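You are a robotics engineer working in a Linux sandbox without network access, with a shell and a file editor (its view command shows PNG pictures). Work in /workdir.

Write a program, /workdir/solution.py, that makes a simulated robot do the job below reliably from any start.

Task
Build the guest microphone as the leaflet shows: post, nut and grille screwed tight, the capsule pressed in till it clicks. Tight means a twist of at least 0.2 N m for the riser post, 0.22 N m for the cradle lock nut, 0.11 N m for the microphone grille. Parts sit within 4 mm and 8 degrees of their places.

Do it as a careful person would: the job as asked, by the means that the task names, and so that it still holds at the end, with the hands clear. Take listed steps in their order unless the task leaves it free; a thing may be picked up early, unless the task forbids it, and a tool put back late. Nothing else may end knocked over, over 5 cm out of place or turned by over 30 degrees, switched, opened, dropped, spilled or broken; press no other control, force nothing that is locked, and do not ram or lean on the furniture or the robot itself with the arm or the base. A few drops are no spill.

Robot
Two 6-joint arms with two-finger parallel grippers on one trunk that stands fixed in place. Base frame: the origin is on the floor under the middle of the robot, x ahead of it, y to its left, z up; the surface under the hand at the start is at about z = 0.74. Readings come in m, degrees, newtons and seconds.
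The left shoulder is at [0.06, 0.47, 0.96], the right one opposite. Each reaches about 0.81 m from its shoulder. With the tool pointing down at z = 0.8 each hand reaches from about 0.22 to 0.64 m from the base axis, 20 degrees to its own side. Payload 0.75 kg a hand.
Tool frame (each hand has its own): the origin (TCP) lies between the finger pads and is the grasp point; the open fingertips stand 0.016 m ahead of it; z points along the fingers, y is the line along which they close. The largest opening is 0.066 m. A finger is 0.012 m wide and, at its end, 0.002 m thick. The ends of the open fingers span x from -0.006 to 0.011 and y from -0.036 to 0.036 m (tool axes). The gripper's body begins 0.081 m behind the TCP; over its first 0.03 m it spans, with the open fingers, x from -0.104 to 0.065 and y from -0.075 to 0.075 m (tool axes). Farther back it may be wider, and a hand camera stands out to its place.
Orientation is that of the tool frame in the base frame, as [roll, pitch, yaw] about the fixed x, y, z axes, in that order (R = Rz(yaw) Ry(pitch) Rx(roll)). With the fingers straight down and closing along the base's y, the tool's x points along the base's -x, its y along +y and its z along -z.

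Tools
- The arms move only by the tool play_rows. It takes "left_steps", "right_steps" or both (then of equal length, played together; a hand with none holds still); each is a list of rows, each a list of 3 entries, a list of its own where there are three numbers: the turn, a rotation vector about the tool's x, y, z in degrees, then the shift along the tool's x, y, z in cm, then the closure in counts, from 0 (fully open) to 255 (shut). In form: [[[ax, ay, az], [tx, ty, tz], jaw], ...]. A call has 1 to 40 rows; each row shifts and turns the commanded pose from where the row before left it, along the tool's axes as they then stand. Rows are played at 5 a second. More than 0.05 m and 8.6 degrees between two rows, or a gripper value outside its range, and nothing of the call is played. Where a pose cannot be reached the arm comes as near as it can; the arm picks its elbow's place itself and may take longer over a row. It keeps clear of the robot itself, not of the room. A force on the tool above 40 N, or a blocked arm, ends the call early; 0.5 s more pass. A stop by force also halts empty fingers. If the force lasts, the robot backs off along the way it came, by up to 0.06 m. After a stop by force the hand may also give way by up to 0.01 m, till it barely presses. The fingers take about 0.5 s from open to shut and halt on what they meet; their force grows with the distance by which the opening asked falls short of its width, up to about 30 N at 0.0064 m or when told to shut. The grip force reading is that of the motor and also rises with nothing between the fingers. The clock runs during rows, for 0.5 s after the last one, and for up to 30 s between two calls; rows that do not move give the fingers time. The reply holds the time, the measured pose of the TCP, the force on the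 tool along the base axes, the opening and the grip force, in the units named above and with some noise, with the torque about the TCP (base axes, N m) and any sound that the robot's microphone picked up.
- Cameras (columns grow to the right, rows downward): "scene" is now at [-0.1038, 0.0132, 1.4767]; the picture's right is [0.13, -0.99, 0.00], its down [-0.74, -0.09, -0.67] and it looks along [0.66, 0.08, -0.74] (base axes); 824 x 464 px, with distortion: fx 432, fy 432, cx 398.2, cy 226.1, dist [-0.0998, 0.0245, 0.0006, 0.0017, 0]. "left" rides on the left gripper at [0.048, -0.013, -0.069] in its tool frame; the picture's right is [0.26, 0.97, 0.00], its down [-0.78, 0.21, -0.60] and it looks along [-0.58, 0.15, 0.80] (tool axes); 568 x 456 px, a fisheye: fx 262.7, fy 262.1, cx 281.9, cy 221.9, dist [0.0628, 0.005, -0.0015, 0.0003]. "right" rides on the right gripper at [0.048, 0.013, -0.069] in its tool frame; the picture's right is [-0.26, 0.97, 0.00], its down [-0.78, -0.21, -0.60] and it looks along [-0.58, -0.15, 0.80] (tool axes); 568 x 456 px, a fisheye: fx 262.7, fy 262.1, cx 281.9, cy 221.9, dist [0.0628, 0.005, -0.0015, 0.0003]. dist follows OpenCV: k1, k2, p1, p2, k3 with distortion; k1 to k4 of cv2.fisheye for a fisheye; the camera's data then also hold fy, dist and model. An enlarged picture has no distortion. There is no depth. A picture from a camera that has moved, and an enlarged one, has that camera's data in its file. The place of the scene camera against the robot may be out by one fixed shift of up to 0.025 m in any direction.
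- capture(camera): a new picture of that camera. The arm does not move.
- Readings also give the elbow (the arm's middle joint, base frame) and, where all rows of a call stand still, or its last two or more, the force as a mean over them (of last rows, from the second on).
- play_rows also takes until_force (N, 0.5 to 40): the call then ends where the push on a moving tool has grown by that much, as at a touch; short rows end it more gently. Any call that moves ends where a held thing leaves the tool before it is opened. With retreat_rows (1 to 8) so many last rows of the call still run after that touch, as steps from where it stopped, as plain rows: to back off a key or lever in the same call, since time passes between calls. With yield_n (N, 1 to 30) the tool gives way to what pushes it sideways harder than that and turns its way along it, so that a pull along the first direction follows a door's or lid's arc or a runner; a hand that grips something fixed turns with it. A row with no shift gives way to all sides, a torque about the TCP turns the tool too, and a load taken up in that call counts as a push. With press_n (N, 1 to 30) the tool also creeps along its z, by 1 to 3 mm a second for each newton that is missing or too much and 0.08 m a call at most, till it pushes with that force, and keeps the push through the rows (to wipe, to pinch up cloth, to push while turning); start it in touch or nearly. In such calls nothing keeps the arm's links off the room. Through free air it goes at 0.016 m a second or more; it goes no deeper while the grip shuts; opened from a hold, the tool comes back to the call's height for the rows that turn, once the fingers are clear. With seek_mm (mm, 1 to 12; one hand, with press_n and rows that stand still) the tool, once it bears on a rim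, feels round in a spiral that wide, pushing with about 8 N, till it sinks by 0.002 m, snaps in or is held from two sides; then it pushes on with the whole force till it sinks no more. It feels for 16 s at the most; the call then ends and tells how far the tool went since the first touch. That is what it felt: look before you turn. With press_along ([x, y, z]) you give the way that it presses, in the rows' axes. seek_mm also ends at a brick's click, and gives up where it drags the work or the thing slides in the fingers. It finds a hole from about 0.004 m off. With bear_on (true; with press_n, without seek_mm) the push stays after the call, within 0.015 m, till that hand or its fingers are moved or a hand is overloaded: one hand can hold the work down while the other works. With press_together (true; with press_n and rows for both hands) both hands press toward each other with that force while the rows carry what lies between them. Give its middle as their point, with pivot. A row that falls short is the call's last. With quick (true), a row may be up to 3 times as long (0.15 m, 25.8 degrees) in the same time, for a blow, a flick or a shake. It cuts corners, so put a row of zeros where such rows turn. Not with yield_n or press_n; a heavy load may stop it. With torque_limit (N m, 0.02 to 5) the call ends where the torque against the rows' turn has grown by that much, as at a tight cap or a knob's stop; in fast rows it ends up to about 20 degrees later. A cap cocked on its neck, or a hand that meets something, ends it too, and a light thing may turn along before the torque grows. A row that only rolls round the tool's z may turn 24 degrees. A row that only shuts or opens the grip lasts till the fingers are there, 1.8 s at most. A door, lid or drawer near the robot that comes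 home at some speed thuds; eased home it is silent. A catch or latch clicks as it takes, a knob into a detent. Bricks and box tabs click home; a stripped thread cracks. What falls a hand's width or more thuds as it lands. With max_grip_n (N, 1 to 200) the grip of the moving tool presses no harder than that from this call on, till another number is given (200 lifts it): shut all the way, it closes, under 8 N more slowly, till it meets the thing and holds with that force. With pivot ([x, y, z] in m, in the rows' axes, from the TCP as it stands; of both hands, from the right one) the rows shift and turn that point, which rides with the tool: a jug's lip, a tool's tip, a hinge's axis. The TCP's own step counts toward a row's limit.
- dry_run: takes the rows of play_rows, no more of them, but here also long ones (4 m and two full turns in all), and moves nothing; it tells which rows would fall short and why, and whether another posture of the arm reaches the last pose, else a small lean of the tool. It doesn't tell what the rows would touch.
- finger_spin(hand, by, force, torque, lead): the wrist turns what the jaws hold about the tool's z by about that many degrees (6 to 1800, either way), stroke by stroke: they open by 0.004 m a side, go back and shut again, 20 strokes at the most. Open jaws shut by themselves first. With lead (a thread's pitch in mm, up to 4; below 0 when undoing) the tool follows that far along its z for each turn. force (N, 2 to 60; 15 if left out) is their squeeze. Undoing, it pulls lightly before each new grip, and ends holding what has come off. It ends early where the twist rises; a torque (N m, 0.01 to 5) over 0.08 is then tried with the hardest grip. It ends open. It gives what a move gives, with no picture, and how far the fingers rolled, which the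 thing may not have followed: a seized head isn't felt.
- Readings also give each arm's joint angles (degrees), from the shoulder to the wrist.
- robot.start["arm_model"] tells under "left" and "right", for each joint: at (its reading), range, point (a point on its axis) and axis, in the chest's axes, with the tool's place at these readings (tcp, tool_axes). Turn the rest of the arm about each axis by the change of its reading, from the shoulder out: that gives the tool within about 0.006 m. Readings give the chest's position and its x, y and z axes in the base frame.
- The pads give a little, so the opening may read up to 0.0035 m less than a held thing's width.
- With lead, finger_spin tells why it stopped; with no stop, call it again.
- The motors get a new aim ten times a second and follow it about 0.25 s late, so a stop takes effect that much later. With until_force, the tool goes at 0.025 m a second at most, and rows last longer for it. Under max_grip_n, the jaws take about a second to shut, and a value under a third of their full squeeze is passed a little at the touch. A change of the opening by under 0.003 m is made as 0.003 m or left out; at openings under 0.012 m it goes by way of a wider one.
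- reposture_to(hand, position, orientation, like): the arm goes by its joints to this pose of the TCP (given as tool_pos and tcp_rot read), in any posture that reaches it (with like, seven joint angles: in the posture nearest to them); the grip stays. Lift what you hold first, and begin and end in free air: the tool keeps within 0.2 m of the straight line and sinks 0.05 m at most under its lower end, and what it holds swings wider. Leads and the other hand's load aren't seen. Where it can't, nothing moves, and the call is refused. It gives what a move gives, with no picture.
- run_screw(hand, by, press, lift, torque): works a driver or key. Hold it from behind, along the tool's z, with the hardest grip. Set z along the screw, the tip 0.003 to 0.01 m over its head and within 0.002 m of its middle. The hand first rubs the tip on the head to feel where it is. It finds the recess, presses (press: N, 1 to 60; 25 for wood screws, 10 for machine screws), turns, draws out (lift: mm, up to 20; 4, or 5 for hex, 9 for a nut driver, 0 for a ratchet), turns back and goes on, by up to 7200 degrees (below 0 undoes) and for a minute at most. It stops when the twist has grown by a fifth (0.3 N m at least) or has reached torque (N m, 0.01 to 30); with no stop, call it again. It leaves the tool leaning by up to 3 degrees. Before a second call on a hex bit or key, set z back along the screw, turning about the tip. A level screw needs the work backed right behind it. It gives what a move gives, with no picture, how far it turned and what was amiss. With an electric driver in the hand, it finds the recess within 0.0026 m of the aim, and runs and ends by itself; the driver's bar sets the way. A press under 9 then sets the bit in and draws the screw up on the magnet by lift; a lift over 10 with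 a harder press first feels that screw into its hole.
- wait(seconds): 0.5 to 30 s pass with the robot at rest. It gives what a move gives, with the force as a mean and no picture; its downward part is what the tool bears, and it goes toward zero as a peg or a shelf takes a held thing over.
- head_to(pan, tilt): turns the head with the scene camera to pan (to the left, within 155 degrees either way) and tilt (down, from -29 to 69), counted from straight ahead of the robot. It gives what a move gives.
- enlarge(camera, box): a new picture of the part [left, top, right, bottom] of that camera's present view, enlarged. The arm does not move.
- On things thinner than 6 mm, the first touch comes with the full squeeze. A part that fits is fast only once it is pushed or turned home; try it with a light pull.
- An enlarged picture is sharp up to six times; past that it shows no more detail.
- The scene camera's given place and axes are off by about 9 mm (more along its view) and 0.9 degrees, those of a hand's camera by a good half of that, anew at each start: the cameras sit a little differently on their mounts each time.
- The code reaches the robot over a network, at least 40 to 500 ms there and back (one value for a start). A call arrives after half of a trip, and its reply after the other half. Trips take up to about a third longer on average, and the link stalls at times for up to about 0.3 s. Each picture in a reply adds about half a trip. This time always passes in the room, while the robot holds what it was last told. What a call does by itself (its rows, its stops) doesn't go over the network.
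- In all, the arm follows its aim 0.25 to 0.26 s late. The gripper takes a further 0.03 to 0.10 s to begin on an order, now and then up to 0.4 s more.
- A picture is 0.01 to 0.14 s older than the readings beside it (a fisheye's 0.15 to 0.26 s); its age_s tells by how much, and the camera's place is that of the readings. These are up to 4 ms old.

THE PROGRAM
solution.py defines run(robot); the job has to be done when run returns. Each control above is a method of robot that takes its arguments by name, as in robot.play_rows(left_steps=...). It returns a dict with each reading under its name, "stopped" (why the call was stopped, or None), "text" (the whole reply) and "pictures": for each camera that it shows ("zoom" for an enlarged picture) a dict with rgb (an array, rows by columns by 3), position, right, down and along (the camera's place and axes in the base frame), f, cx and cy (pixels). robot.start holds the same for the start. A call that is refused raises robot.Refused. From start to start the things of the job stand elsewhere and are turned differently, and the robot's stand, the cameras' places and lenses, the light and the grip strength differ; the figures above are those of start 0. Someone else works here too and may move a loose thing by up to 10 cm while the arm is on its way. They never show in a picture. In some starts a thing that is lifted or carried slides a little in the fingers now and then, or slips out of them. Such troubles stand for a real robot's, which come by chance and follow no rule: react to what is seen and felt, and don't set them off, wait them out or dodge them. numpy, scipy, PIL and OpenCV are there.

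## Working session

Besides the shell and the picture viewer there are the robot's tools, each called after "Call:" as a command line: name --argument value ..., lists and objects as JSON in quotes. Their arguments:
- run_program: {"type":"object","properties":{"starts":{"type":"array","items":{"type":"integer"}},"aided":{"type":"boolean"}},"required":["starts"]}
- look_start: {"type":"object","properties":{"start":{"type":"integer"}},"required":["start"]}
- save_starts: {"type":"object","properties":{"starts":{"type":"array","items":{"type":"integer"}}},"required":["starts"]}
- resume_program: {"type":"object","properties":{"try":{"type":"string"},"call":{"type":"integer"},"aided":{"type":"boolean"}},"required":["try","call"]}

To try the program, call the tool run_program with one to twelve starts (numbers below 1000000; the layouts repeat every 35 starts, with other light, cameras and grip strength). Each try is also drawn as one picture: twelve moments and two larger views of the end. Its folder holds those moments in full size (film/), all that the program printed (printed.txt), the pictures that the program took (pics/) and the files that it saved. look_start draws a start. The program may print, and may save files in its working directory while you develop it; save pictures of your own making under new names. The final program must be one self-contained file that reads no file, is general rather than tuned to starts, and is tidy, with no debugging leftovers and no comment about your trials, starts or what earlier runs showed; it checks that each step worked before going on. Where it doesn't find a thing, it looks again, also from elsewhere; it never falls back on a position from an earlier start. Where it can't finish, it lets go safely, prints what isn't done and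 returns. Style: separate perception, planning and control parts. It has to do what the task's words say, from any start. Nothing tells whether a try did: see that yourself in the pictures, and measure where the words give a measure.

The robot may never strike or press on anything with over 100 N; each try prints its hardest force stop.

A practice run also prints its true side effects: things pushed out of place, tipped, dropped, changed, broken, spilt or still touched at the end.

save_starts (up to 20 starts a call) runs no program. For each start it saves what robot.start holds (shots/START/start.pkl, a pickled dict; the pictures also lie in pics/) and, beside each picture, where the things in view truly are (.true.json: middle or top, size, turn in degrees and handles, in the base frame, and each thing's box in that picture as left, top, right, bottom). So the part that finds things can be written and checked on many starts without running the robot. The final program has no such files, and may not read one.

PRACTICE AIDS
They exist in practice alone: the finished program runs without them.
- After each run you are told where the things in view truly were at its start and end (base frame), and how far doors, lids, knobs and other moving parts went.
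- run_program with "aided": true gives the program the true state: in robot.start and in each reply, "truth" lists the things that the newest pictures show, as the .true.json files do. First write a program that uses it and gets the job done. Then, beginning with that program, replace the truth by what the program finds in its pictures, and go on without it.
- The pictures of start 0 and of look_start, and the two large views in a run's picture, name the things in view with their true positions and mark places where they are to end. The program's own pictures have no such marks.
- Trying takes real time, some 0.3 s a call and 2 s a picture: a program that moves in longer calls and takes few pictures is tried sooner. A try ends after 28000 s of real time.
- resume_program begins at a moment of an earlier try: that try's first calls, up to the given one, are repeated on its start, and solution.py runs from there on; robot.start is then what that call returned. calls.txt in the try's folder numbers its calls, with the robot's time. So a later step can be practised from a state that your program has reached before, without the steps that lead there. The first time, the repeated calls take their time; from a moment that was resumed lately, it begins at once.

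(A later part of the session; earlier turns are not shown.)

```bash
cd /workdir; ls; wc -l dev/src/*.py; cat solution.py; cat dev/hx.py
```

```text
dev
pics
runs
shots
solution.py
start0
    20 dev/src/a_head.py
   293 dev/src/b_geometry.py
   323 dev/src/c_models.py
   238 dev/src/d_vision.py
    96 dev/src/e_calibration.py
   104 dev/src/f_finder.py
   147 dev/src/g_sight.py
    71 dev/src/h_paths.py
   151 dev/src/i_grasps.py
    91 dev/src/j_postures.py
   208 dev/src/k_arm.py
   237 dev/src/l_skills.py
   163 dev/src/m_fitter.py
    47 dev/src/n_job.py
  2189 total
import sys; sys.path.insert(0,'/workdir/dev')
from hx import *
def run(robot):
    job,fresh=begin(robot,2); R=G['R']; W=job.world
    try:
        job.link.call('wait',seconds=.5)
        for n in ('bush','barrel'):
            job.build(n); checkpoint(job,n)
        for n in ('flag','ring'):
            job.move(n,lambda:W.seat(n)); p(tru('barrel',n)); W.build_in(n); checkpoint(job,n)
        n='capsule'
        for i in range(3):
            job.move(n,lambda:W.seat(n)); p(tru('barrel',n))
            if W.misfit(n)[0]<.01: break
        checkpoint(job,n)
        job.press(n,np.array([0,0,.029]),0,27); p(tru('barrel',n))
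        checkpoint(job,n)
    except Exception: p(traceback.format_exc()[-600:])
"""dev harness: logging proxy, checkpoints, overlays"""
import sys,os,glob,pickle,time,io,numpy as np,cv2,traceback,functools
os.environ['OPENBLAS_NUM_THREADS']='1'
import dv
from dv import M,SHORT,draw,grid
sys.modules['M']=M
globals().update({k:v for k,v in M.__dict__.items() if not k.startswith('__')})
np.set_printoptions(precision=2,suppress=True,linewidth=220)
F=None; DEPTH=[0]; G={}; K=[0]
def p(*a):
    global F
    if F is None: F=open('dbg.txt','w')
    print(' '*DEPTH[0]+' '.join(str(x) for x in a),file=F,flush=True)
def extra(r): return [l for l in r['text'].split('\n') if l and not l.startswith(('time_s','left_','right_','chest','head pan','left joints','right joints','truth'))]
class Proxy:
    def __init__(s,robot): s.robot=robot; s.start=robot.start; s.Refused=robot.Refused; s.n=0; s.last=robot.start; s.truth={}; s.note(robot.start); G['R']=s
    def note(s,r):
        for t in r.get('truth') or []:
            if t['name'] in SHORT: s.truth[SHORT[t['name']]]=t
        if 'time_s' in r: s.last=r
    def __getattr__(s,n):
        def f(**k):
            r=getattr(s.robot,n)(**k); s.n+=1; s.note(r); s.r=r
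            if n not in('capture','enlarge','head_to') and extra(r): p('#',s.n,n,extra(r))
            return r
        return f
def tables(): return {'shape':M.SHAPES}
class Pk(pickle.Pickler):
    def persistent_id(s,o):
        if isinstance(o,Proxy): return ('robot',)
        if isinstance(o,M.Shape):
            for n,v in M.SHAPES.items():
                if v is o: return ('shape',n)
def checkpoint(job,label):
    R=G['R']; r=R.wait(seconds=0.5)
    for v in [job.sight.overview,*job.sight.wholes.values()]: v.edge_maps={}
    with open(f'ck_{R.n}_{r["time_s"]:.1f}.pkl','wb') as f: Pk(f).dump((R.n,r['left_tool_pos'],r['right_tool_pos'],job))
    p('== checkpoint',label,'call',R.n,'t',r['time_s'])
def restore(R):
    t=R.start['time_s']
    if t<1: return None
    class U(pickle.Unpickler):
        def persistent_load(s,i): return R if i[0]=='robot' else M.SHAPES[i[1]]
    c=[]
    for f in glob.glob('/workdir/runs/*/ck_*.pkl'):
        if int(f.split('/')[3][:3])>31 and abs(float(f[:-4].split('_')[-1])-t)<30:
            n,l,r,state=U(open(f,'rb')).load(); d=np.linalg.norm(np.r_[l,r]-np.r_[R.start['left_tool_pos'],R.start['right_tool_pos']])
            c.append((d*1e4+abs(float(f[:-4].split('_')[-1])-t)/10,f,n,state))
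    if not c: return None
    d,f,R.n,state=min(c,key=lambda c:c[0]); p('restored',f,round(d,1)); G['job']=state
    if not hasattr(state,'link'):
        L=state.link=state.sight.link=M.Link.__new__(M.Link); L.robot,L.sounds,L.arms=R,[],state.arms
        for a in L.arms.values(): a.link=L
    return state
def shot(name,views,bodies,blockers=(),scale=1):
    K[0]+=1; cv2.imwrite(f'o{K[0]:03d}_{name}.jpg',grid([draw(v,bodies,blockers,scale) for v in views],len(views)),[1,85]); return f'o{K[0]:03d}'
def mm(v): return np.round(np.asarray(v)*1e3,1)
def tw(a,b): return np.round(M.twist_between(a,b)*[1e3,1e3,1e3,1,1,1],1)
def terr(n):
    """estimate minus truth"""
    R,W=G['R'],G['job'].world
    if n not in R.truth or n not in W or 'board' not in R.truth: return ''
    t=R.truth[n]; off=(W['board'].place-np.array(R.truth['board']['centre']))*[1,1,0]; b=W[n]
    return f"err {np.round((b.middle-off-t['centre'])*1e3).astype(int)} tilt {angle_between(b.axis,UP):.0f}/{t['tilt']} yaw {t['yaw']:.0f}"
def tru(*names):
    T=G['R'].truth
    return ' '.join(f"{n}:{np.round((np.array(T[n]['centre'])-(np.array(T['foot']['centre'])*[1,1,0]+[0,0,.75])*(n!='foot'))*1e3).astype(int)}y{T[n]['yaw']:.0f}t{T[n]['tilt']}" for n in names if n in T)
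def mis(n):
    W=G['job'].world
    if n not in PARTS or PARTS[n].base not in W or n not in W: return ''
    m=W.misfit(n); return f'misfit s{m[0]*1e3:.1f} h{m[1]*1e3:.1f} t{m[2]:.1f} y{m[3]:.1f}' if m[0]<.03 else ''
def brief(x):
    if isinstance(x,M.Arm): return x.hand
    if isinstance(x,M.Body): return x.name
    if isinstance(x,M.Grasp): return f'<{x.arm.hand} {x.stand.name} final={x.stand.final} lean {angle_between((x.stand.pose@x.pose)[:3,2],-UP):.0f} cam {(x.stand.pose@x.pose)[2,0]:.1f} h{mm(apply(x.pose,GRIP_POINT))[2]} c{x.cost:.1f} {x.arm.model.joints(x.stand.pose@x.pose).round().astype(int)}>'
    if isinstance(x,M.Orbit): return f'<orbit {x.arm.hand} lean {x.lean} {x.first:.0f}..{x.last:.0f}>'
    if isinstance(x,(str,bool,np.bool_,int)) or x is None: return str(x)
    if isinstance(x,float): return f'{x:.4g}'
    if isinstance(x,tuple): return ' '.join(map(brief,x))
    return ''
def trace(cls,name,after=None,before=True):
    get=lambda: getattr(cls,name); f=get()
    @functools.wraps(f)
    def g(*a,**k):
        t=time.process_time()
        if before: p(name,*filter(None,map(brief,a[(cls is not M and not isinstance(a[0],M.Arm)):])),f'[{G["R"].n} t{G["R"].last["time_s"]:.0f}]')
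        DEPTH[0]+=1
        try: r=f(*a,**k)
        except M.Trouble as e: 
            if not getattr(e,'seen',0): p('!!',type(e).__name__,e); e.seen=1
            raise
        finally: DEPTH[0]-=1
        if after:
            s=after(r,*a,**k)
            if s: p((' -> ' if before else name+' ')+s+(f' cpu{time.process_time()-t:.0f}' if time.process_time()-t>3 else ''))
        return r
    setattr(cls,name,g)
VIEWS=[]
def install(level=1):
    fit0=M.fit
    def fit1(views,*a,**k): VIEWS[:]=views; return fit0(views,*a,**k)
    M.fit=fit1
    up0=M.Arm.update
    def up1(s,keep_load=False):
        if keep_load and 'pending' not in G:
            S=G['job'].sight; G['pending']=[draw(v,S.world.others('board')+[b for a in S.arms.values() for b in a.bodies()[:2]],S.blockers(),1) for v in VIEWS]
        if keep_load: G.setdefault('eye',[]).append(f'{s.hand[0]}{np.abs(tw(s.eye.pose,s.model.pose(s.joints)@s.model.camera)).reshape(2,3).max(1)}')
        return up0(s,keep_load)
    M.Arm.update=up1
    def ex(r,S,arm,body,*a,**k):
        K[0]+=1; cv2.imwrite(f'o{K[0]:03d}_{body.name}.jpg',grid(G.pop('pending'),2),[1,85]); eye=G.pop('eye')
        return f'o{K[0]:03d} {body.name} {r:.2f} {terr(body.name)} {mis(body.name)}'+(f' eye {eye}' if level>1 else '')
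    trace(M.Sight,'examine',ex,False)
    q0=M.quality
    def q1(*a): G['q']=q0(*a); return G['q']
    M.quality=q1
    def loc(r,S,arm):
        if r is None or level>2: return f"{arm.hand} {G['q']:.2f} "+shot('loc',VIEWS,S.world.others()+arm.bodies()[:2],S.blockers())
        return f"{arm.hand} {G['q']:.2f} {tw(r.mount.pose,arm.eye.pose)}" if level>1 else None
    trace(M.Sight,'locate',loc,False)
    trace(M.Sight,'find_camera',lambda r,S,a:f'{r:.2f} {mm(a.model.camera[:3,3])}',False)
    trace(M.Sight,'seek',lambda r,S,views,body,*a: body.name,False)
    trace(M.Sight,'survey',lambda r,S,names,*a: ' '.join(n+(' missing' if n not in S.world else '' if level<2 else ' '+terr(n)) for n in names) or None,False)
    trace(M,'plan_move',lambda r,*a: brief(r),False)
    trace(M,'plan_orbit',lambda r,*a: brief(r),False)
    for n in ('find','move','recover','run_down','tighten','swivel','press','set_down','insert','build'): trace(M.Job,n)
    trace(M.Job,'grasp',lambda r,J,g: f'{r} gap {g.arm.gap*1e3:.1f} sq {g.arm.squeeze}',False)
    trace(M.Arm,'lower',lambda r,a,pose,h0,h1,st,pt: f'{h0*1e3:.1f}..{h1*1e3:.1f} reached {r*1e3:.1f} side {a.miss(pose,pt)[0]*1e3:.1f} F{a.force} {tru(a.held.name) if a.held else ""}',False)
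    if level>1:
        trace(M.Arm,'settle',lambda r,a,pose,*x,**k: f'{r} {tw(pose,a.pose)}' if not r or level>2 else None,False)
    fo0=M.Arm.follow
    def fo(a,path,*x,**k):
        j0,b0=a.joints.copy(),a.bias.copy(); fo0(a,path,*x,**k)
        with open('follow.txt','a') as f: print(int(a.hand=='left'),int(a.held is not None),int('push' in k),*np.round(np.r_[j0,path[-1],a.aim,a.side,b0,a.joints,a.force,a.moment],3),file=f)
    M.Arm.follow=fo
    press0=M.Job.press
    def press(J,name,*x):
        g0=M.Arm.glide; log=[]
        def g(a,pose,*y,**k):
            g0(a,pose,*y,**k)
            if 'push' in k: log.append(f'{mm(apply(a.pose,FINGERTIP)-J.world.seat(name)[:3,3])}F{a.force[2]:.0f}'.replace('  ',' '))
        M.Arm.glide=g
        try: return press0(J,name,*x)
        finally: M.Arm.glide=g0; p('pressed',*log,tru('foot',name))
    M.Job.press=press
    tug0=M.Job.tug
    def tug(J,orbit,point,grip):
        a=orbit.arm; f0=a.follow; log=[]
        def f(*x,**k):
            f0(*x,**k)
            if 'push' in k: log.append(f'{a.gap*1e3:.1f}/{a.twist(point):.2f}')
        a.follow=f
        try: r=tug0(J,orbit,point,grip)
        finally: del a.follow; p('tug',*log,f'h{(apply(a.pose,GRIP_POINT)-point)[2]*1e3:.1f}',tru('foot','post','cradle','nut') if 'barrel' not in J.world.built else tru('foot','cradle','barrel','flag','grille'))
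        return r
    M.Job.tug=tug
def begin(robot,level=1):
    R=Proxy(robot); install(level); job=restore(R)
    if job is None: job=G['job']=M.Job(R); return job,True
    return job,False
```

```bash
cd /workdir; cat dev/src/a_head.py dev/src/b_geometry.py dev/src/c_models.py
```

```text
"""Builds the guest microphone with two arms and three cameras.

The file has five parts: geometry, the models of the parts and of the robot,
perception, planning and control. The job itself comes last.

Lengths are in metres and angles in degrees, save the drawings of the parts,
which are in millimetres. The frame of all world poses is the base frame as
pinned to the parts board, whose top is the plane z = BOARD_Z.
"""
import heapq
import itertools
from functools import cache, cached_property

import cv2
import numpy as np
from scipy.spatial import ConvexHull, cKDTree
from scipy.spatial.transform import Rotation

cv2.setNumThreads(1)


# =============================================================================
# Geometry
# =============================================================================

MM = 0.001
UP = np.array([0.0, 0.0, 1.0])


def unit(v):
    return v / (np.linalg.norm(v, axis=-1, keepdims=True) + 1e-12)


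def rot_z(angle):
    c, s = np.cos(np.radians(angle)), np.sin(np.radians(angle))
    return np.array([[c, -s, 0], [s, c, 0], [0, 0, 1.0]])


def rot_y(angle):
    c, s = np.cos(np.radians(angle)), np.sin(np.radians(angle))
    return np.array([[c, 0, s], [0, 1.0, 0], [-s, 0, c]])


def rot_vec(degrees):
    return cv2.Rodrigues(np.radians(np.asarray(degrees, float)))[0]


def vec_of(rotation):
    return Rotation.from_matrix(rotation).as_rotvec(degrees=True)


def rot_between(a, b):
    """The smallest rotation that takes the direction a to the direction b."""
    return rot_vec(unit(np.cross(a, b)) * angle_between(a, b))


def angle_between(a, b):
    return np.degrees(np.arctan2(np.linalg.norm(np.cross(a, b)), np.dot(a, b)))


def azimuth(v):
    return np.degrees(np.arctan2(v[1], v[0]))


def wrap(angle, period=360.0):
    return (angle + period / 2) % period - period / 2


def make_pose(place=(0, 0, 0), rotation=None):
    pose = np.eye(4)
    pose[:3, 3] = place
    if rotation is not None:
        pose[:3, :3] = rotation
    return pose


def inverse(pose):
    return make_pose(-pose[:3, :3].T @ pose[:3, 3], pose[:3, :3].T)


def apply(pose, points):
    return np.asarray(points) @ pose[:3, :3].T + pose[:3, 3]


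def shifted(pose, by):
    return make_pose(pose[:3, 3] + by, pose[:3, :3])


def turned(pose, rotation, about):
    return make_pose(about + rotation @ (pose[:3, 3] - about), rotation @ pose[:3, :3])


def nudged(pose, twist):
    """The pose moved by a twist: a shift, then a turn about its origin, in world axes."""
    return make_pose(pose[:3, 3] + twist[:3], rot_vec(twist[3:]) @ pose[:3, :3])


def twist_between(a, b):
    return np.r_[b[:3, 3] - a[:3, 3], vec_of(b[:3, :3] @ a[:3, :3].T)]


def spread(shift, turn):
    """Standard deviations of a twist from those of its shift (mm) and turn (degrees)."""
    return np.r_[np.ones(3) * shift * MM, np.ones(3) * turn]


def spread_about(frame, origin, deviation):
    """The covariance of a twist about an origin, from its standard deviations in another frame."""
    axes = frame[:3, :3]
    lever = np.radians(np.cross(axes.T, origin - frame[:3, 3])).T
    root = np.block([[axes, lever], [0 * axes, axes]]) * deviation
    return root @ root.T


class Lathe:
    """A solid of revolution about a line parallel to z.

    The profile runs over the underside outward, up the flank and over the top
    inward, in rows of (radius, height, crease). A crease counts as an edge even
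    where it is no silhouette.
    """

    def __init__(self, profile, at=(0, 0)):
        profile = np.array(profile, float)
        self.r, self.z, self.crease = profile[:, 0] * MM, profile[:, 1] * MM, profile[:, 2]
        self.origin = np.array([at[0], at[1], 0]) * MM
        self.dr, self.dz = np.diff(self.r), np.diff(self.z)
        self.length = np.hypot(self.dr, self.dz)
        self.nr, self.nz = self.dz / self.length, -self.dr / self.length

    def corners(self, count=12):
        phi = np.arange(count) * 2 * np.pi / count
        ring = np.c_[np.cos(phi), np.sin(phi), 0 * phi]
        return (self.r[:, None, None] * ring + self.z[:, None, None] * UP).reshape(-1, 3) + self.origin

    def surface(self, step):
        counts = np.ceil(self.length / step).astype(int)
        k, along = np.repeat(np.arange(len(counts)), counts), fractions(counts)
        along -= 0.5 / counts[k]
        r, z = self.r[k] + along * self.dr[k], self.z[k] + along * self.dz[k]
        counts = np.ceil(2 * np.pi * r / step + 0.1).astype(int)
        r, z, phi = np.repeat(r, counts), np.repeat(z, counts), 2 * np.pi * fractions(counts)
        return np.c_[r * np.cos(phi), r * np.sin(phi), z] + self.origin

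    def outline(self, eye, step):
        """Points, tangents, weights and small offsets into the open of the edges seen from eye."""
        eye = eye - self.origin
        away, facing = np.hypot(eye[0], eye[1]) + 1e-9, np.arctan2(eye[1], eye[0])
        level = self.nr * self.r[:-1] - self.nz * (eye[2] - self.z[:-1])

        counts = np.where(self.r[1:-1] > 0, np.ceil(2 * np.pi * self.r[1:-1] / step).clip(16, 200), 0).astype(int)
        k = np.repeat(np.arange(1, len(self.r) - 1), counts)
        phi = 2 * np.pi * fractions(counts)
        front = [self.nr[j] * away * np.cos(phi) > level[j] for j in (k - 1, k)]
        convex = self.dr[k - 1] * self.dz[k] >= self.dz[k - 1] * self.dr[k]
        weight = np.where(front[0] & front[1], self.crease[k], (front[0] != front[1]) & convex)
        rim = np.c_[self.r[k], self.z[k], phi, np.sign(self.nr[k - 1] + self.nr[k]), weight, 0 * k + 1, 0 * k, 0 * k]

        cosine = level / (self.nr * away + 1e-12)
        counts = np.where((abs(cosine) < 1) & (self.nr > 0), np.round(self.length / step + 0.3), 0).astype(int)
        k, along = np.repeat(np.arange(len(counts)), counts), fractions(counts)
        flanks = [np.c_[self.r[k] + along * self.dr[k], self.z[k] + along * self.dz[k], side * np.arccos(cosine[k]),
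                        0 * k + 1, 0 * k + 1, 0 * k, -self.nz[k], self.nr[k]] for side in (1, -1)]

        r, z, phi, out, weight, t_round, t_out, t_up = np.vstack([rim[rim[:, 4] > 0]] + flanks).T[:, :, None]
        radial = np.c_[np.cos(phi + facing), np.sin(phi + facing), 0 * phi]
        tangent = t_round * radial[:, [1, 0, 2]] * [-1, 1, 0] + t_out * radial + t_up * UP
        return self.origin + r * radial + z * UP, tangent, weight[:, 0], 0.25 * MM * out * radial

    def depth(self, eye, rays):
        """For each ray the share of its length at which it first meets the solid."""
        eye = eye - self.origin
        x, y, z = rays.T[:, :, None]
        flat = abs(self.dz) < 1e-7
        with np.errstate(all="ignore"):
            t = (self.z[:-1][flat] - eye[2]) / z
            r = np.hypot(eye[0] + t * x, eye[1] + t * y)
            hits = [np.where((r - self.r[:-1][flat]) * (r - self.r[1:][flat]) <= 0, t, np.inf)]
            slope, low, high = (self.dr[~flat] / self.dz[~flat]), self.z[:-1][~flat], self.z[1:][~flat]
            r = self.r[:-1][~flat] + slope * (eye[2] - low)
            a = x * x + y * y - (slope * z) ** 2
            b = eye[0] * x + eye[1] * y - r * slope * z
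            root = np.sqrt(b * b - a * (eye[0] ** 2 + eye[1] ** 2 - r * r))
            for t in ((-b - root) / a, (-b + root) / a):
                hits.append(np.where((eye[2] + t * z - low) * (eye[2] + t * z - high) <= 0, t, np.inf))
        hits = np.hstack(hits)
        return np.where(hits > 0, hits, np.inf).min(axis=1)


class Hull:
    """A convex solid given by its corners; its edges count with the given weight."""

    def __init__(self, corners, weight=1.0):
        self.points, self.weight = np.array(corners, float) * MM, weight
        hull = ConvexHull(self.points)
        self.planes, self.faces = np.unique(hull.equations.round(7), axis=0), self.points[hull.simplices]
        edges = [(*np.delete(face, j), i, other) for i, face in enumerate(hull.simplices)
                 for j, other in enumerate(hull.neighbors[i])
                 if other > i and hull.equations[i, :3] @ hull.equations[other, :3] < 0.99]
        edges = np.array(edges)
        self.ends, self.sides = self.points[edges[:, :2]], hull.equations[edges[:, 2:]]

    def corners(self):
        return self.points

    def surface(self, step):
        count = int(np.ceil(np.ptp(self.points, axis=0).max() / step))
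        shares = [(i, j, count - i - j) for i in range(count + 1) for j in range(count + 1 - i)]
        points = (np.array(shares) @ self.faces).reshape(-1, 3) / count
        return points[np.unique(np.round(points / step * 1.5), axis=0, return_index=True)[1]]

    def outline(self, eye, step):
        ends = self.ends[(self.sides @ np.r_[eye, 1] > 0).any(axis=1) & (self.weight > 0)]
        span = ends[:, 1] - ends[:, 0]
        counts = np.ceil(np.linalg.norm(span, axis=1) / step).clip(1, 200).astype(int)
        k = np.repeat(np.arange(len(counts)), counts)
        points = ends[k, 0] + fractions(counts)[:, None] * span[k]
        return points, unit(span[k]), np.full(len(k), self.weight), 0 * points

    def depth(self, eye, rays):
        rate = rays @ self.planes[:, :3].T
        with np.errstate(all="ignore"):
            t = -(self.planes @ np.r_[eye, 1] + 0.1 * MM) / rate
        enter, leave = np.where(rate < 0, t, 0).max(axis=1), np.where(rate >= 0, t, np.inf).min(axis=1)
        return np.where((enter > 0) & (enter < leave), enter, np.inf)


def fractions(counts):
    """For each count n the middles of n equal pieces of 0..1, all in one array."""
    first = np.repeat(np.cumsum(counts) - counts, counts)
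    return (np.arange(counts.sum()) - first + 0.5) / np.repeat(counts, counts)


def block(x, y, z, weight=1.0):
    return Hull(list(itertools.product(x, y, z)), weight)


class Shape:
    """The solids of one rigid thing."""

    def __init__(self, *solids):
        self.solids = solids
        self.corners = np.vstack([solid.corners() for solid in solids])
        self.low, self.high = self.corners.min(axis=0), self.corners.max(axis=0)
        self.middle = (self.low + self.high) / 2
        self.radius = np.linalg.norm(self.corners - self.middle, axis=1).max()

    @cached_property
    def cloud(self):
        return np.vstack([solid.surface(max(4 * MM, self.radius / 14)) for solid in self.solids])

    @cached_property
    def planes(self):
        """The faces of convex solids that enclose the shape, and where those of each solid begin."""
        hulls = [solid if isinstance(solid, Hull) else Hull(solid.corners(8) * 1.04 / MM) for solid in self.solids]
        return np.vstack([hull.planes for hull in hulls]), np.cumsum([0] + [len(hull.planes) for hull in hulls[:-1]])

    def distance(self, points):
        """A lower bound of each point's distance from the shape, below zero inside it."""
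        planes, firsts = self.planes
        return np.maximum.reduceat(points @ planes[:, :3].T + planes[:, 3], firsts, axis=1).min(axis=1)

    def depth(self, eye, rays):
        offset = self.middle - eye
        near = (unit(rays) @ offset) ** 2 > offset @ offset - (1.05 * self.radius) ** 2
        depth = np.full(len(rays), np.inf)
        if near.any():
            depth[near] = np.min([solid.depth(eye, rays[near]) for solid in self.solids], axis=0)
        return depth


class Body:
    """A shape at a pose in the world, which may ride on a carrier. A camera's mount has no shape."""

    def __init__(self, name, shape, pose, carrier=None):
        self.name, self.shape, self.carrier = name, shape, carrier
        self.pose = pose

    @property
    def pose(self):
        return self.placed(self.offset)

    @pose.setter
    def pose(self, pose):
        self.offset = inverse(self.carrier.pose) @ pose if self.carrier else pose

    def placed(self, offset):
        return self.carrier.pose @ offset if self.carrier else offset

    def ride(self, carrier):
        pose, self.carrier = self.pose, carrier
        self.pose = pose

    def chain(self):
        """The body and all that carry it."""
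        return [self, *self.carrier.chain()] if self.carrier else [self]

    @property
    def place(self):
        return self.pose[:3, 3]

    @property
    def axis(self):
        return self.pose[:3, 2]

    @property
    def middle(self):
        return apply(self.pose, self.shape.middle)

    def depth(self, eye, rays):
        pose = self.pose
        return self.shape.depth((eye - pose[:3, 3]) @ pose[:3, :3], rays @ pose[:3, :3])



# =============================================================================
# Models: the parts, the work place and the robot
# =============================================================================

TABLE_Z, BOARD_Z, FOOT_Z = 0.74, 0.75, 0.772


def tube(bore, radius, height, chamfer, at=(0, 0)):
    return Lathe([(bore, height / 2, 0), (bore, 0, 1), (radius - chamfer, 0, 0), (radius, chamfer, 0),
                  (radius, height - chamfer, 0), (radius - chamfer, height, 0), (bore, height, 1),
                  (bore, height / 2, 0)], at)


def bored_block(half, height, bore):
    return (block((-half, half), (-half, half), (0, height)),
            Lathe([(bore + 1, height, 0), (bore, height, 1), (bore, height - 5, 0)]))


SHAPES = {
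    "board": Shape(block((-160, 160), (-400, 400), (-10, 0))),
    "foot": Shape(Lathe([(0, 0, 0), (72.5, 0, 0), (74.9, 2.5, 0), (74.9, 14.3, 0), (63.8, 21.1, 0.5), (0, 24, 0)]),
                  Lathe([(3.8, 23.8, 0), (3.8, 42.8, 0), (2.6, 44, 0), (0, 44, 0)])),
    "post socket": Shape(*bored_block(20.9, 16, 12)),
    "barrel socket": Shape(*bored_block(24.9, 30, 13.3)),
    "capsule socket": Shape(*bored_block(17.9, 16, 8.2)),
    "washer": Shape(tube(4.25, 16.85, 9, 0.5)),
    "post": Shape(Lathe([(0, 10, 0), (4.3, 10, 0), (4.3, 0, 1), (10.4, 0, 0), (11, 0.6, 0), (11, 55.4, 0),
                         (10.4, 56, 0), (3.7, 56, 1), (3.7, 80.2, 0), (2.9, 81, 0), (0, 81, 0)])),
    "cradle": Shape(tube(4.15, 11.85, 11, 0.3), tube(16.95, 22.4, 18, 0.3, (56, 0)),
                    Lathe([(0, 0, 0), (20, 0, 0), (20, 8.9, 1), (0, 8.9, 0)], (-50, 0)),
                    block((8, 37), (-6.8, 6.8), (0, 8.9)), block((-35, -8), (-6.8, 6.8), (0, 8.9))),
    "nut": Shape(Lathe([(4, 6, 0), (4, 0, 1), (7.5, 0, 0), (7.5, 4.5, 0), (12.7, 4.5, 0), (12.7, 13, 1), (4, 13, 1),
                        (4, 6, 0)])),
    "bush": Shape(Lathe([(12.8, 12, 0), (12.8, 0, 1), (14.8, 0, 0), (15.4, 0.6, 0), (15.4, 16, 0), (20.8, 16, 0),
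                         (21.4, 16.6, 0), (21.4, 24.4, 0), (20.8, 25, 0), (12.8, 25, 1), (12.8, 12, 0)])),
    "barrel": Shape(Lathe([(0, 0, 0), (11.1, 0, 0), (12.2, 1.1, 0), (12.2, 54, 0), (17.3, 54, 0), (18.35, 55, 0),
                           (18.35, 61, 0), (17.3, 62, 0), (15.85, 62, 0), (15.85, 107.2, 0), (14.7, 108.3, 0),
                           (12.8, 108.3, 1), (12.8, 118, 1), (7.4, 118, 1), (7.4, 108, 0), (0, 108, 0)])),
    "flag": Shape(*bored_block(24.9, 32, 16.6)),
    "ring": Shape(tube(16.35, 19.9, 11, 0.4)),
    "capsule": Shape(Lathe([(0, 0, 0), (6.7, 0, 0), (7.3, 0.6, 0), (7.3, 8.8, 0), (11.4, 8.8, 1), (11.4, 27.7, 0),
                            (10.1, 29, 0), (0, 29, 0)])),
    "grille": Shape(Lathe([(0, 8, 0), (13, 8, 0), (13, 0, 1), (20.7, 0, 0), (20.7, 11.3, 0), (20.5, 11.5, 0),
                           (20.5, 36, 0), (19, 41, 0), (14, 45.7, 0), (0, 47.3, 0)])),
    "windscreen": Shape(Lathe([(0, 30, 0), (21, 30, 0), (21, 0, 1), (26, 0, 0), (28.9, 2.9, 0), (28.9, 34.3, 0),
                               (26, 43, 0), (19, 48.4, 0), (0, 51.6, 0)])),
}

# The colours of the parts against that of the board: means and spreads of the
# logarithms of red to green, of blue to green and of green.
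RED, TEAL = ((0.6, 0.1, -0.7), (0.2, 0.2, 0.9)), ((-0.55, 0.2, -0.2), (0.25, 0.15, 1.0))
YELLOW, GOLD = ((0.05, -0.75, 0.1), (0.17, 0.35, 0.9)), ((0.12, -0.55, -0.1), (0.13, 0.3, 0.8))
DARK, BRIGHT = ((-0.07, 0.15, -0.8), (0.08, 0.1, 0.55)), ((-0.07, 0.13, 0.1), (0.08, 0.1, 0.7))
TINTS = {"foot": DARK, "flag": TEAL, "bush": RED, "washer": RED, "ring": YELLOW, "cradle": DARK, "barrel": DARK,
         "capsule": GOLD, "windscreen": DARK, "grille": BRIGHT, "nut": DARK, "post": BRIGHT}

# What is fixed to the board, and where it stands from the middle of the board's top (mm).
FIXTURES = {"board": (0, 0), "post socket": (70, 220), "barrel socket": (70, -220), "capsule socket": (-70, -330)}


class Part:
    """How a part is built in.

    Its seat is at a place on its base, and rim is the radius and the height of
    the face on which it may be pressed. Above the seat, it hangs clear of all
    else from the height clear on, fits closely below the height guide, and a
    thread or a catch holds it up at the height stop. A part that does not stay
    round between the fingers is let slide in.
    """

    def __init__(self, base, place, rim, clear, guide=None, stop=0, slides=False):
        self.base, self.place, self.rim, self.slides = base, np.array(place) * MM, np.array(rim) * MM, slides
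        self.clear, self.guide, self.stop = clear * MM, (guide or clear) * MM, stop * MM


# The parts in the order of the leaflet.
PARTS = {
    "washer": Part("foot", (0, 0, 23.5), (11, 9), 20.5),
    "post": Part("foot", (0, 0, 32.5), (8, 56), 11.5, stop=5.5),
    "cradle": Part("post", (0, 0, 56), (9, 11), 25),
    "nut": Part("post", (0, 0, 67), (9, 13), 14, stop=8),
    "bush": Part("cradle", (56, 0, 2), (17, 25), 16, slides=True),
    "barrel": Part("bush", (0, 0, -29), (10, 118), 54),
    "flag": Part("barrel", (0, 0, 62), (22, 32), 56, 46.3),
    "ring": Part("barrel", (0, 0, 94), (18.5, 11), 24, 14.3),
    "capsule": Part("barrel", (0, 0, 109.2), (0, 29), 8.8, stop=3),
    "grille": Part("barrel", (0, 0, 108.3), (0, 47), 29.9, 9.7, stop=4),
    "windscreen": Part("grille", (0, 0, 4), (0, 51.6), 43, 32),
}
PITCH = 1.25 * MM
CRADLE_YAW = -90.0

# The parts whose turn about their axis matters, with the angle after which they look the same.
PERIODS = {"cradle": 360, "flag": 90}
REVERSIBLE = ("washer", "flag", "ring")

# The hand frame has the tool's axes, with x = 0 in the middle of the fingertips.
HAND_IN_TOOL = np.array([3.1 * MM, 0, 0.7 * MM, 0, 0.3, 0])
FULL_GAP = 0.066


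class Fingertip(Hull):
    """The wedge of a finger. Only the edges that start at its tip are real."""

    def __init__(self, corners):
        super().__init__(corners)
        real = (self.ends[:, :, 2] > 0).any(axis=1)
        self.ends, self.sides = self.ends[real], self.sides[real]


def finger(side):
    wedge = [(5, 0.1, 15.5), (5, 1, 15.5), (-5, 0.1, 15), (-5, 1, 15), (16, 5.8, -40), (16, 24.9, -38),
             (-29.1, 6.7, -56), (-25, 24, -38)]
    root = [(x, y, z) for y in (8.5, 25)
            for x, z in ((14, -39), (22, -46), (25.5, -57), (22, -82), (-33, -82), (-33, -56))]
    return Shape(Fingertip(np.array(wedge) * [1, side, 1]), Hull(np.array(root) * [1, side, 1], 0))


FINGERS = {side: finger(side) for side in (1, -1)}


def palm(side):
    """The rail, the motor, the camera on its stalk and the housing opposite it."""
    rail = [(x, y * flip, z) for x, y in ((-32, 77), (20, 77), (30, 15)) for flip in (1, -1) for z in (-82, -106)]
    housing = [(x, y, z) for y in (-24, 24)
               for x, z in ((-30, -108), (-74, -100), (-116, -116), (-106, -148), (-30, -146))]
    camera = [(x, y - 13 * side, z) for y in (-12, 12) for x, z in ((25, -92), (36, -76), (52, -63), (65, -78), (54, -92))]
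    return Shape(Hull(rail, 0), block((-32, 24), (-22, 22), (-225, -106), 0), Hull(housing, 0), Hull(camera, 0))


SIDES = {"left": 1, "right": -1}
PALMS = {hand: palm(side) for hand, side in SIDES.items()}
FOREARM = Shape(block((-45, 35), (-32, 32), (-110, 30), 0), block((-22, 22), (-22, 22), (-330, -110), 0))

UPPER_ARM, FOREARM_LENGTH, HAND_LENGTH = np.hypot(0.3, 0.06), 0.3, 0.1997
ELBOW_OFFSET = np.degrees(np.arctan2(0.06, 0.3))
JOINT_LOW = np.array([-170, -100, 20, -165, 13, -165.0])
JOINT_HIGH = np.array([170, 68, 165, 165, 103, 165.0])


def shoulder(hand):
    return np.array([0.06, 0.47 * SIDES[hand], 0.96])


def links(hand, joints):
    """The poses of the forearm (at the wrist) and of the tool for the six joint angles."""
    waist, lift, elbow, roll, pitch, spin = joints
    forearm = rot_z(waist) @ rot_y(lift + elbow)
    wrist = shoulder(hand) + rot_z(waist) @ rot_y(lift + ELBOW_OFFSET)[:, 2] * UPPER_ARM + forearm[:, 2] * FOREARM_LENGTH
    forearm = forearm @ rot_z(roll)
    tool = forearm @ rot_y(pitch) @ rot_z(spin)
    return make_pose(wrist, forearm), make_pose(wrist + tool[:, 2] * HAND_LENGTH, tool)


def tool_pose(hand, joints):
    return links(hand, joints)[1]


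def tool_joints(hand, pose):
    """The joint angles for a tool pose. Out of reach, the elbow comes out straight."""
    wrist = pose[:3, 3] - pose[:3, 2] * HAND_LENGTH - shoulder(hand)
    cosine = (wrist @ wrist - UPPER_ARM ** 2 - FOREARM_LENGTH ** 2) / (2 * UPPER_ARM * FOREARM_LENGTH)
    bend = np.arccos(min(max(cosine, -1), 1))
    lift = np.degrees(np.arctan2(np.hypot(wrist[0], wrist[1]), wrist[2]) - np.arctan2(
        FOREARM_LENGTH * np.sin(bend), UPPER_ARM + FOREARM_LENGTH * np.cos(bend))) - ELBOW_OFFSET
    waist, elbow = azimuth(wrist), np.degrees(bend) + ELBOW_OFFSET
    rest = (rot_z(waist) @ rot_y(lift + elbow)).T @ pose[:3, :3]
    return np.array([waist, lift, elbow, azimuth(rest[:, 2]), angle_between(rest[:, 2], UP),
                     azimuth([-rest[2, 0], rest[2, 1]])])


def joint_margin(joints):
    return np.minimum(joints - JOINT_LOW, JOINT_HIGH - joints).min()


def leaning(place, heading, lean, roll=0.0):
    """A hand pose whose fingers lean from straight down toward a heading."""
    return make_pose(place, rot_z(heading) @ rot_y(180 - lean) @ rot_z(roll))


def finger_bodies(pose, gap, carrier=None):
    return [Body("finger", shape, pose @ make_pose([0, side * gap / 2, 0]), carrier) for side, shape in FINGERS.items()]


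class World:
    """What stands where. A part that is built in rides on its base, and so all of them on the foot."""

    def __init__(self, board_place):
        self.bodies = {name: Body(name, SHAPES[name], make_pose(board_place + np.r_[at, 0] * MM))
                       for name, at in FIXTURES.items()}
        self.built = []

    def __getitem__(self, name):
        return self.bodies[name]

    def __contains__(self, name):
        return name in self.bodies

    def put(self, name, pose):
        self.bodies[name] = Body(name, SHAPES[name], pose)

    def forget(self, name):
        self.bodies.pop(name, None)

    def others(self, *names):
        return [body for name, body in self.bodies.items() if name not in names]

    def outside(self, points):
        """How far each point lies beyond the edge of the board."""
        board = self["board"]
        return (abs(points - board.place) - board.shape.high)[..., :2].max(axis=-1)

    def ground(self, points, margin=0.0):
        """The height of the board or the table under each point."""
        return np.where(self.outside(points) < margin, BOARD_Z, TABLE_Z)

    def over_foot(self, points):
        return np.linalg.norm((points - self["foot"].place)[..., :2], axis=-1) < 0.066 if "foot" in self else False

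    def likelihood(self, body):
        """How readily a loose part is believed to lie as it does: upright, on the board and in no other thing."""
        cloud = apply(body.pose, body.shape.cloud)
        if any((other.shape.distance(apply(inverse(other.pose), cloud)) < -3 * MM).mean() > 0.15
               for other in self.others("board", body.name)):
            return 0.0
        odd = 0.03 * (body.axis[2] < 0.999) + 0.05 * (body.axis[2] < -0.2)
        return (1 - odd) / (1 + (max(self.outside(body.middle), 0) / 0.16) ** 2)

    def seat(self, name):
        """The pose in which a part belongs."""
        base = self[PARTS[name].base]
        yaw = azimuth(self["cradle"].pose[:, 0]) if name == "flag" else CRADLE_YAW
        return make_pose(apply(base.pose, PARTS[name].place), rot_between(UP, base.axis) @ rot_z(yaw))

    def on_seat(self, name, height=0.0):
        """The pose of a part at a height right above its seat, turned about its axis as it is."""
        seat = self.seat(name)
        return seat @ make_pose(height * UP, rot_z(azimuth((inverse(seat) @ self[name].pose)[:, 0])))

    def misfit(self, name):
        """How a part lies against its seat: sideways, in height, in tilt and in its turn about the axis."""
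        local = inverse(self.seat(name)) @ self[name].pose
        middle = apply(local, SHAPES[name].middle * UP)
        turn = wrap(azimuth(local[:, 0]), PERIODS[name]) if name in PERIODS else 0.0
        return np.hypot(middle[0], middle[1]), local[2, 3], angle_between(local[:3, 2], UP), turn

    def engaged(self, name):
        """Whether a part is far enough on the way to its seat to be guided; at a thread or a catch, also straight."""
        sideways, height, tilt, _ = self.misfit(name)
        part = PARTS[name]
        return sideways < 4 * MM and tilt < (7 if part.stop else 28) and -4 * MM < height < part.guide - 2.5 * MM

    def seated(self, name):
        sideways, height, tilt, _ = self.misfit(name)
        return sideways < 3 * MM and tilt < 4.5 and abs(height) < 2 * MM

    def nominal(self, body):
        """The offset of a body if it sat exactly on its seat, turned as it is. Only built-in parts have one of their own."""
        if body.name not in self.built:
            return body.offset
        return make_pose(PARTS[body.name].place, rot_z(azimuth(body.offset[:, 0])))

    def build_in(self, name):
        self[name].ride(self[PARTS[name].base])
        self.built.append(name)
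        self[name].offset = self.nominal(self[name])

    def play(self):
        """The spreads of the things in the microphone that can shift or turn without a hand on them."""
        play = {"foot": spread([2, 2, 0.01], 0.001), "cradle": spread(0.05, [0.2, 0.2, 2]),
                "bush": spread([0.6, 0.6, 0.1], 0.1), "barrel": spread([0.8, 0.8, 0.2], [0.8, 0.8, 0.01]),
                "flag": spread([0.3, 0.3, 0.1], [0.1, 0.1, 2])}
        return {self[name]: play[name] for name in play if name in self.built or name == "foot" and name in self}


class Grip:
    """Where the fingers may take a part: on the line through x (mm) along its axis, at some heights (mm).

    The first height is the best. headings are the ways that the hand may face
    about that line, by default all. A makeshift grip only serves to move the part.
    A soft part is only pinched, by so many millimetres.
    """

    def __init__(self, width, heights, x=0, headings=range(0, 360, 12), makeshift=False, pinch=0):
        self.width, self.heights, self.x = width * MM, np.array(heights) * MM, x * MM
        self.headings, self.makeshift, self.pinch = headings, makeshift, pinch * MM


GRIPS = {
    "washer": [Grip(33.7, (7, 9, 11), pinch=4)],
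    "post": [Grip(22, (38, 46, 30)), Grip(22, (20, 9), makeshift=True), Grip(7.4, (66,), makeshift=True)],
    "cradle": [Grip(23.7, (8, 10.5), 0, (0, 180, 15, -15, 165, -165))],
    "nut": [Grip(25.4, (10, 12))],
    "bush": [Grip(42.8, (21.5,), pinch=5)],
    "barrel": [Grip(31.7, (88, 98, 76))],
    "flag": [Grip(49.8, (18, 25), 0, (0, 90, 180, 270))],
    "ring": [Grip(39.8, (8, 10.5))],
    "capsule": [Grip(22.8, (21, 24))],
    "grille": [Grip(41, (22, 30))],
    "windscreen": [Grip(57.8, (24, 31), pinch=4)],
}
# The grips by which a part that is built in is swivelled about its axis.
SWIVEL_GRIPS = {"cradle": [Grip(44.8, (12,), 56), Grip(40, (6,), -50)], "flag": GRIPS["flag"]}
# The grips by which a threaded part is tightened: on its flats, where it has any.
TIGHT_GRIPS = {"post": Grip(20.3, (7.5,)), "nut": Grip(23.5, (10,)), "grille": Grip(41, (22,))}
GRIP_POINT = np.array([0, 0, 10 * MM])


@cache
def resting_poses(name):
    """The poses in which a part rests on the plane z = 0, the upright one first."""
    shape = SHAPES[name]
    section = np.unique(shape.corners[:, 1:].round(5), axis=0)
    hull, poses = ConvexHull(section), []
    for (first, last), (y, z, offset) in zip(hull.simplices, hull.equations):
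        along = (section[[first, last]] - shape.middle[1:]) @ [-z, y]
        if y > -1e-6 and along.min() < -MM < MM < along.max() and np.ptp(along) > 5.5 * MM:
            tip = rot_y(angle_between([0, y, z], -UP)) @ rot_z(-90 if y > 1e-6 else 0)
            middle = tip @ shape.middle
            poses.append(make_pose([-middle[0], -middle[1], -offset], tip))
    return sorted((pose for pose in poses if pose[2, 2] > -0.99 or name not in REVERSIBLE), key=lambda pose: -pose[2, 2])
```

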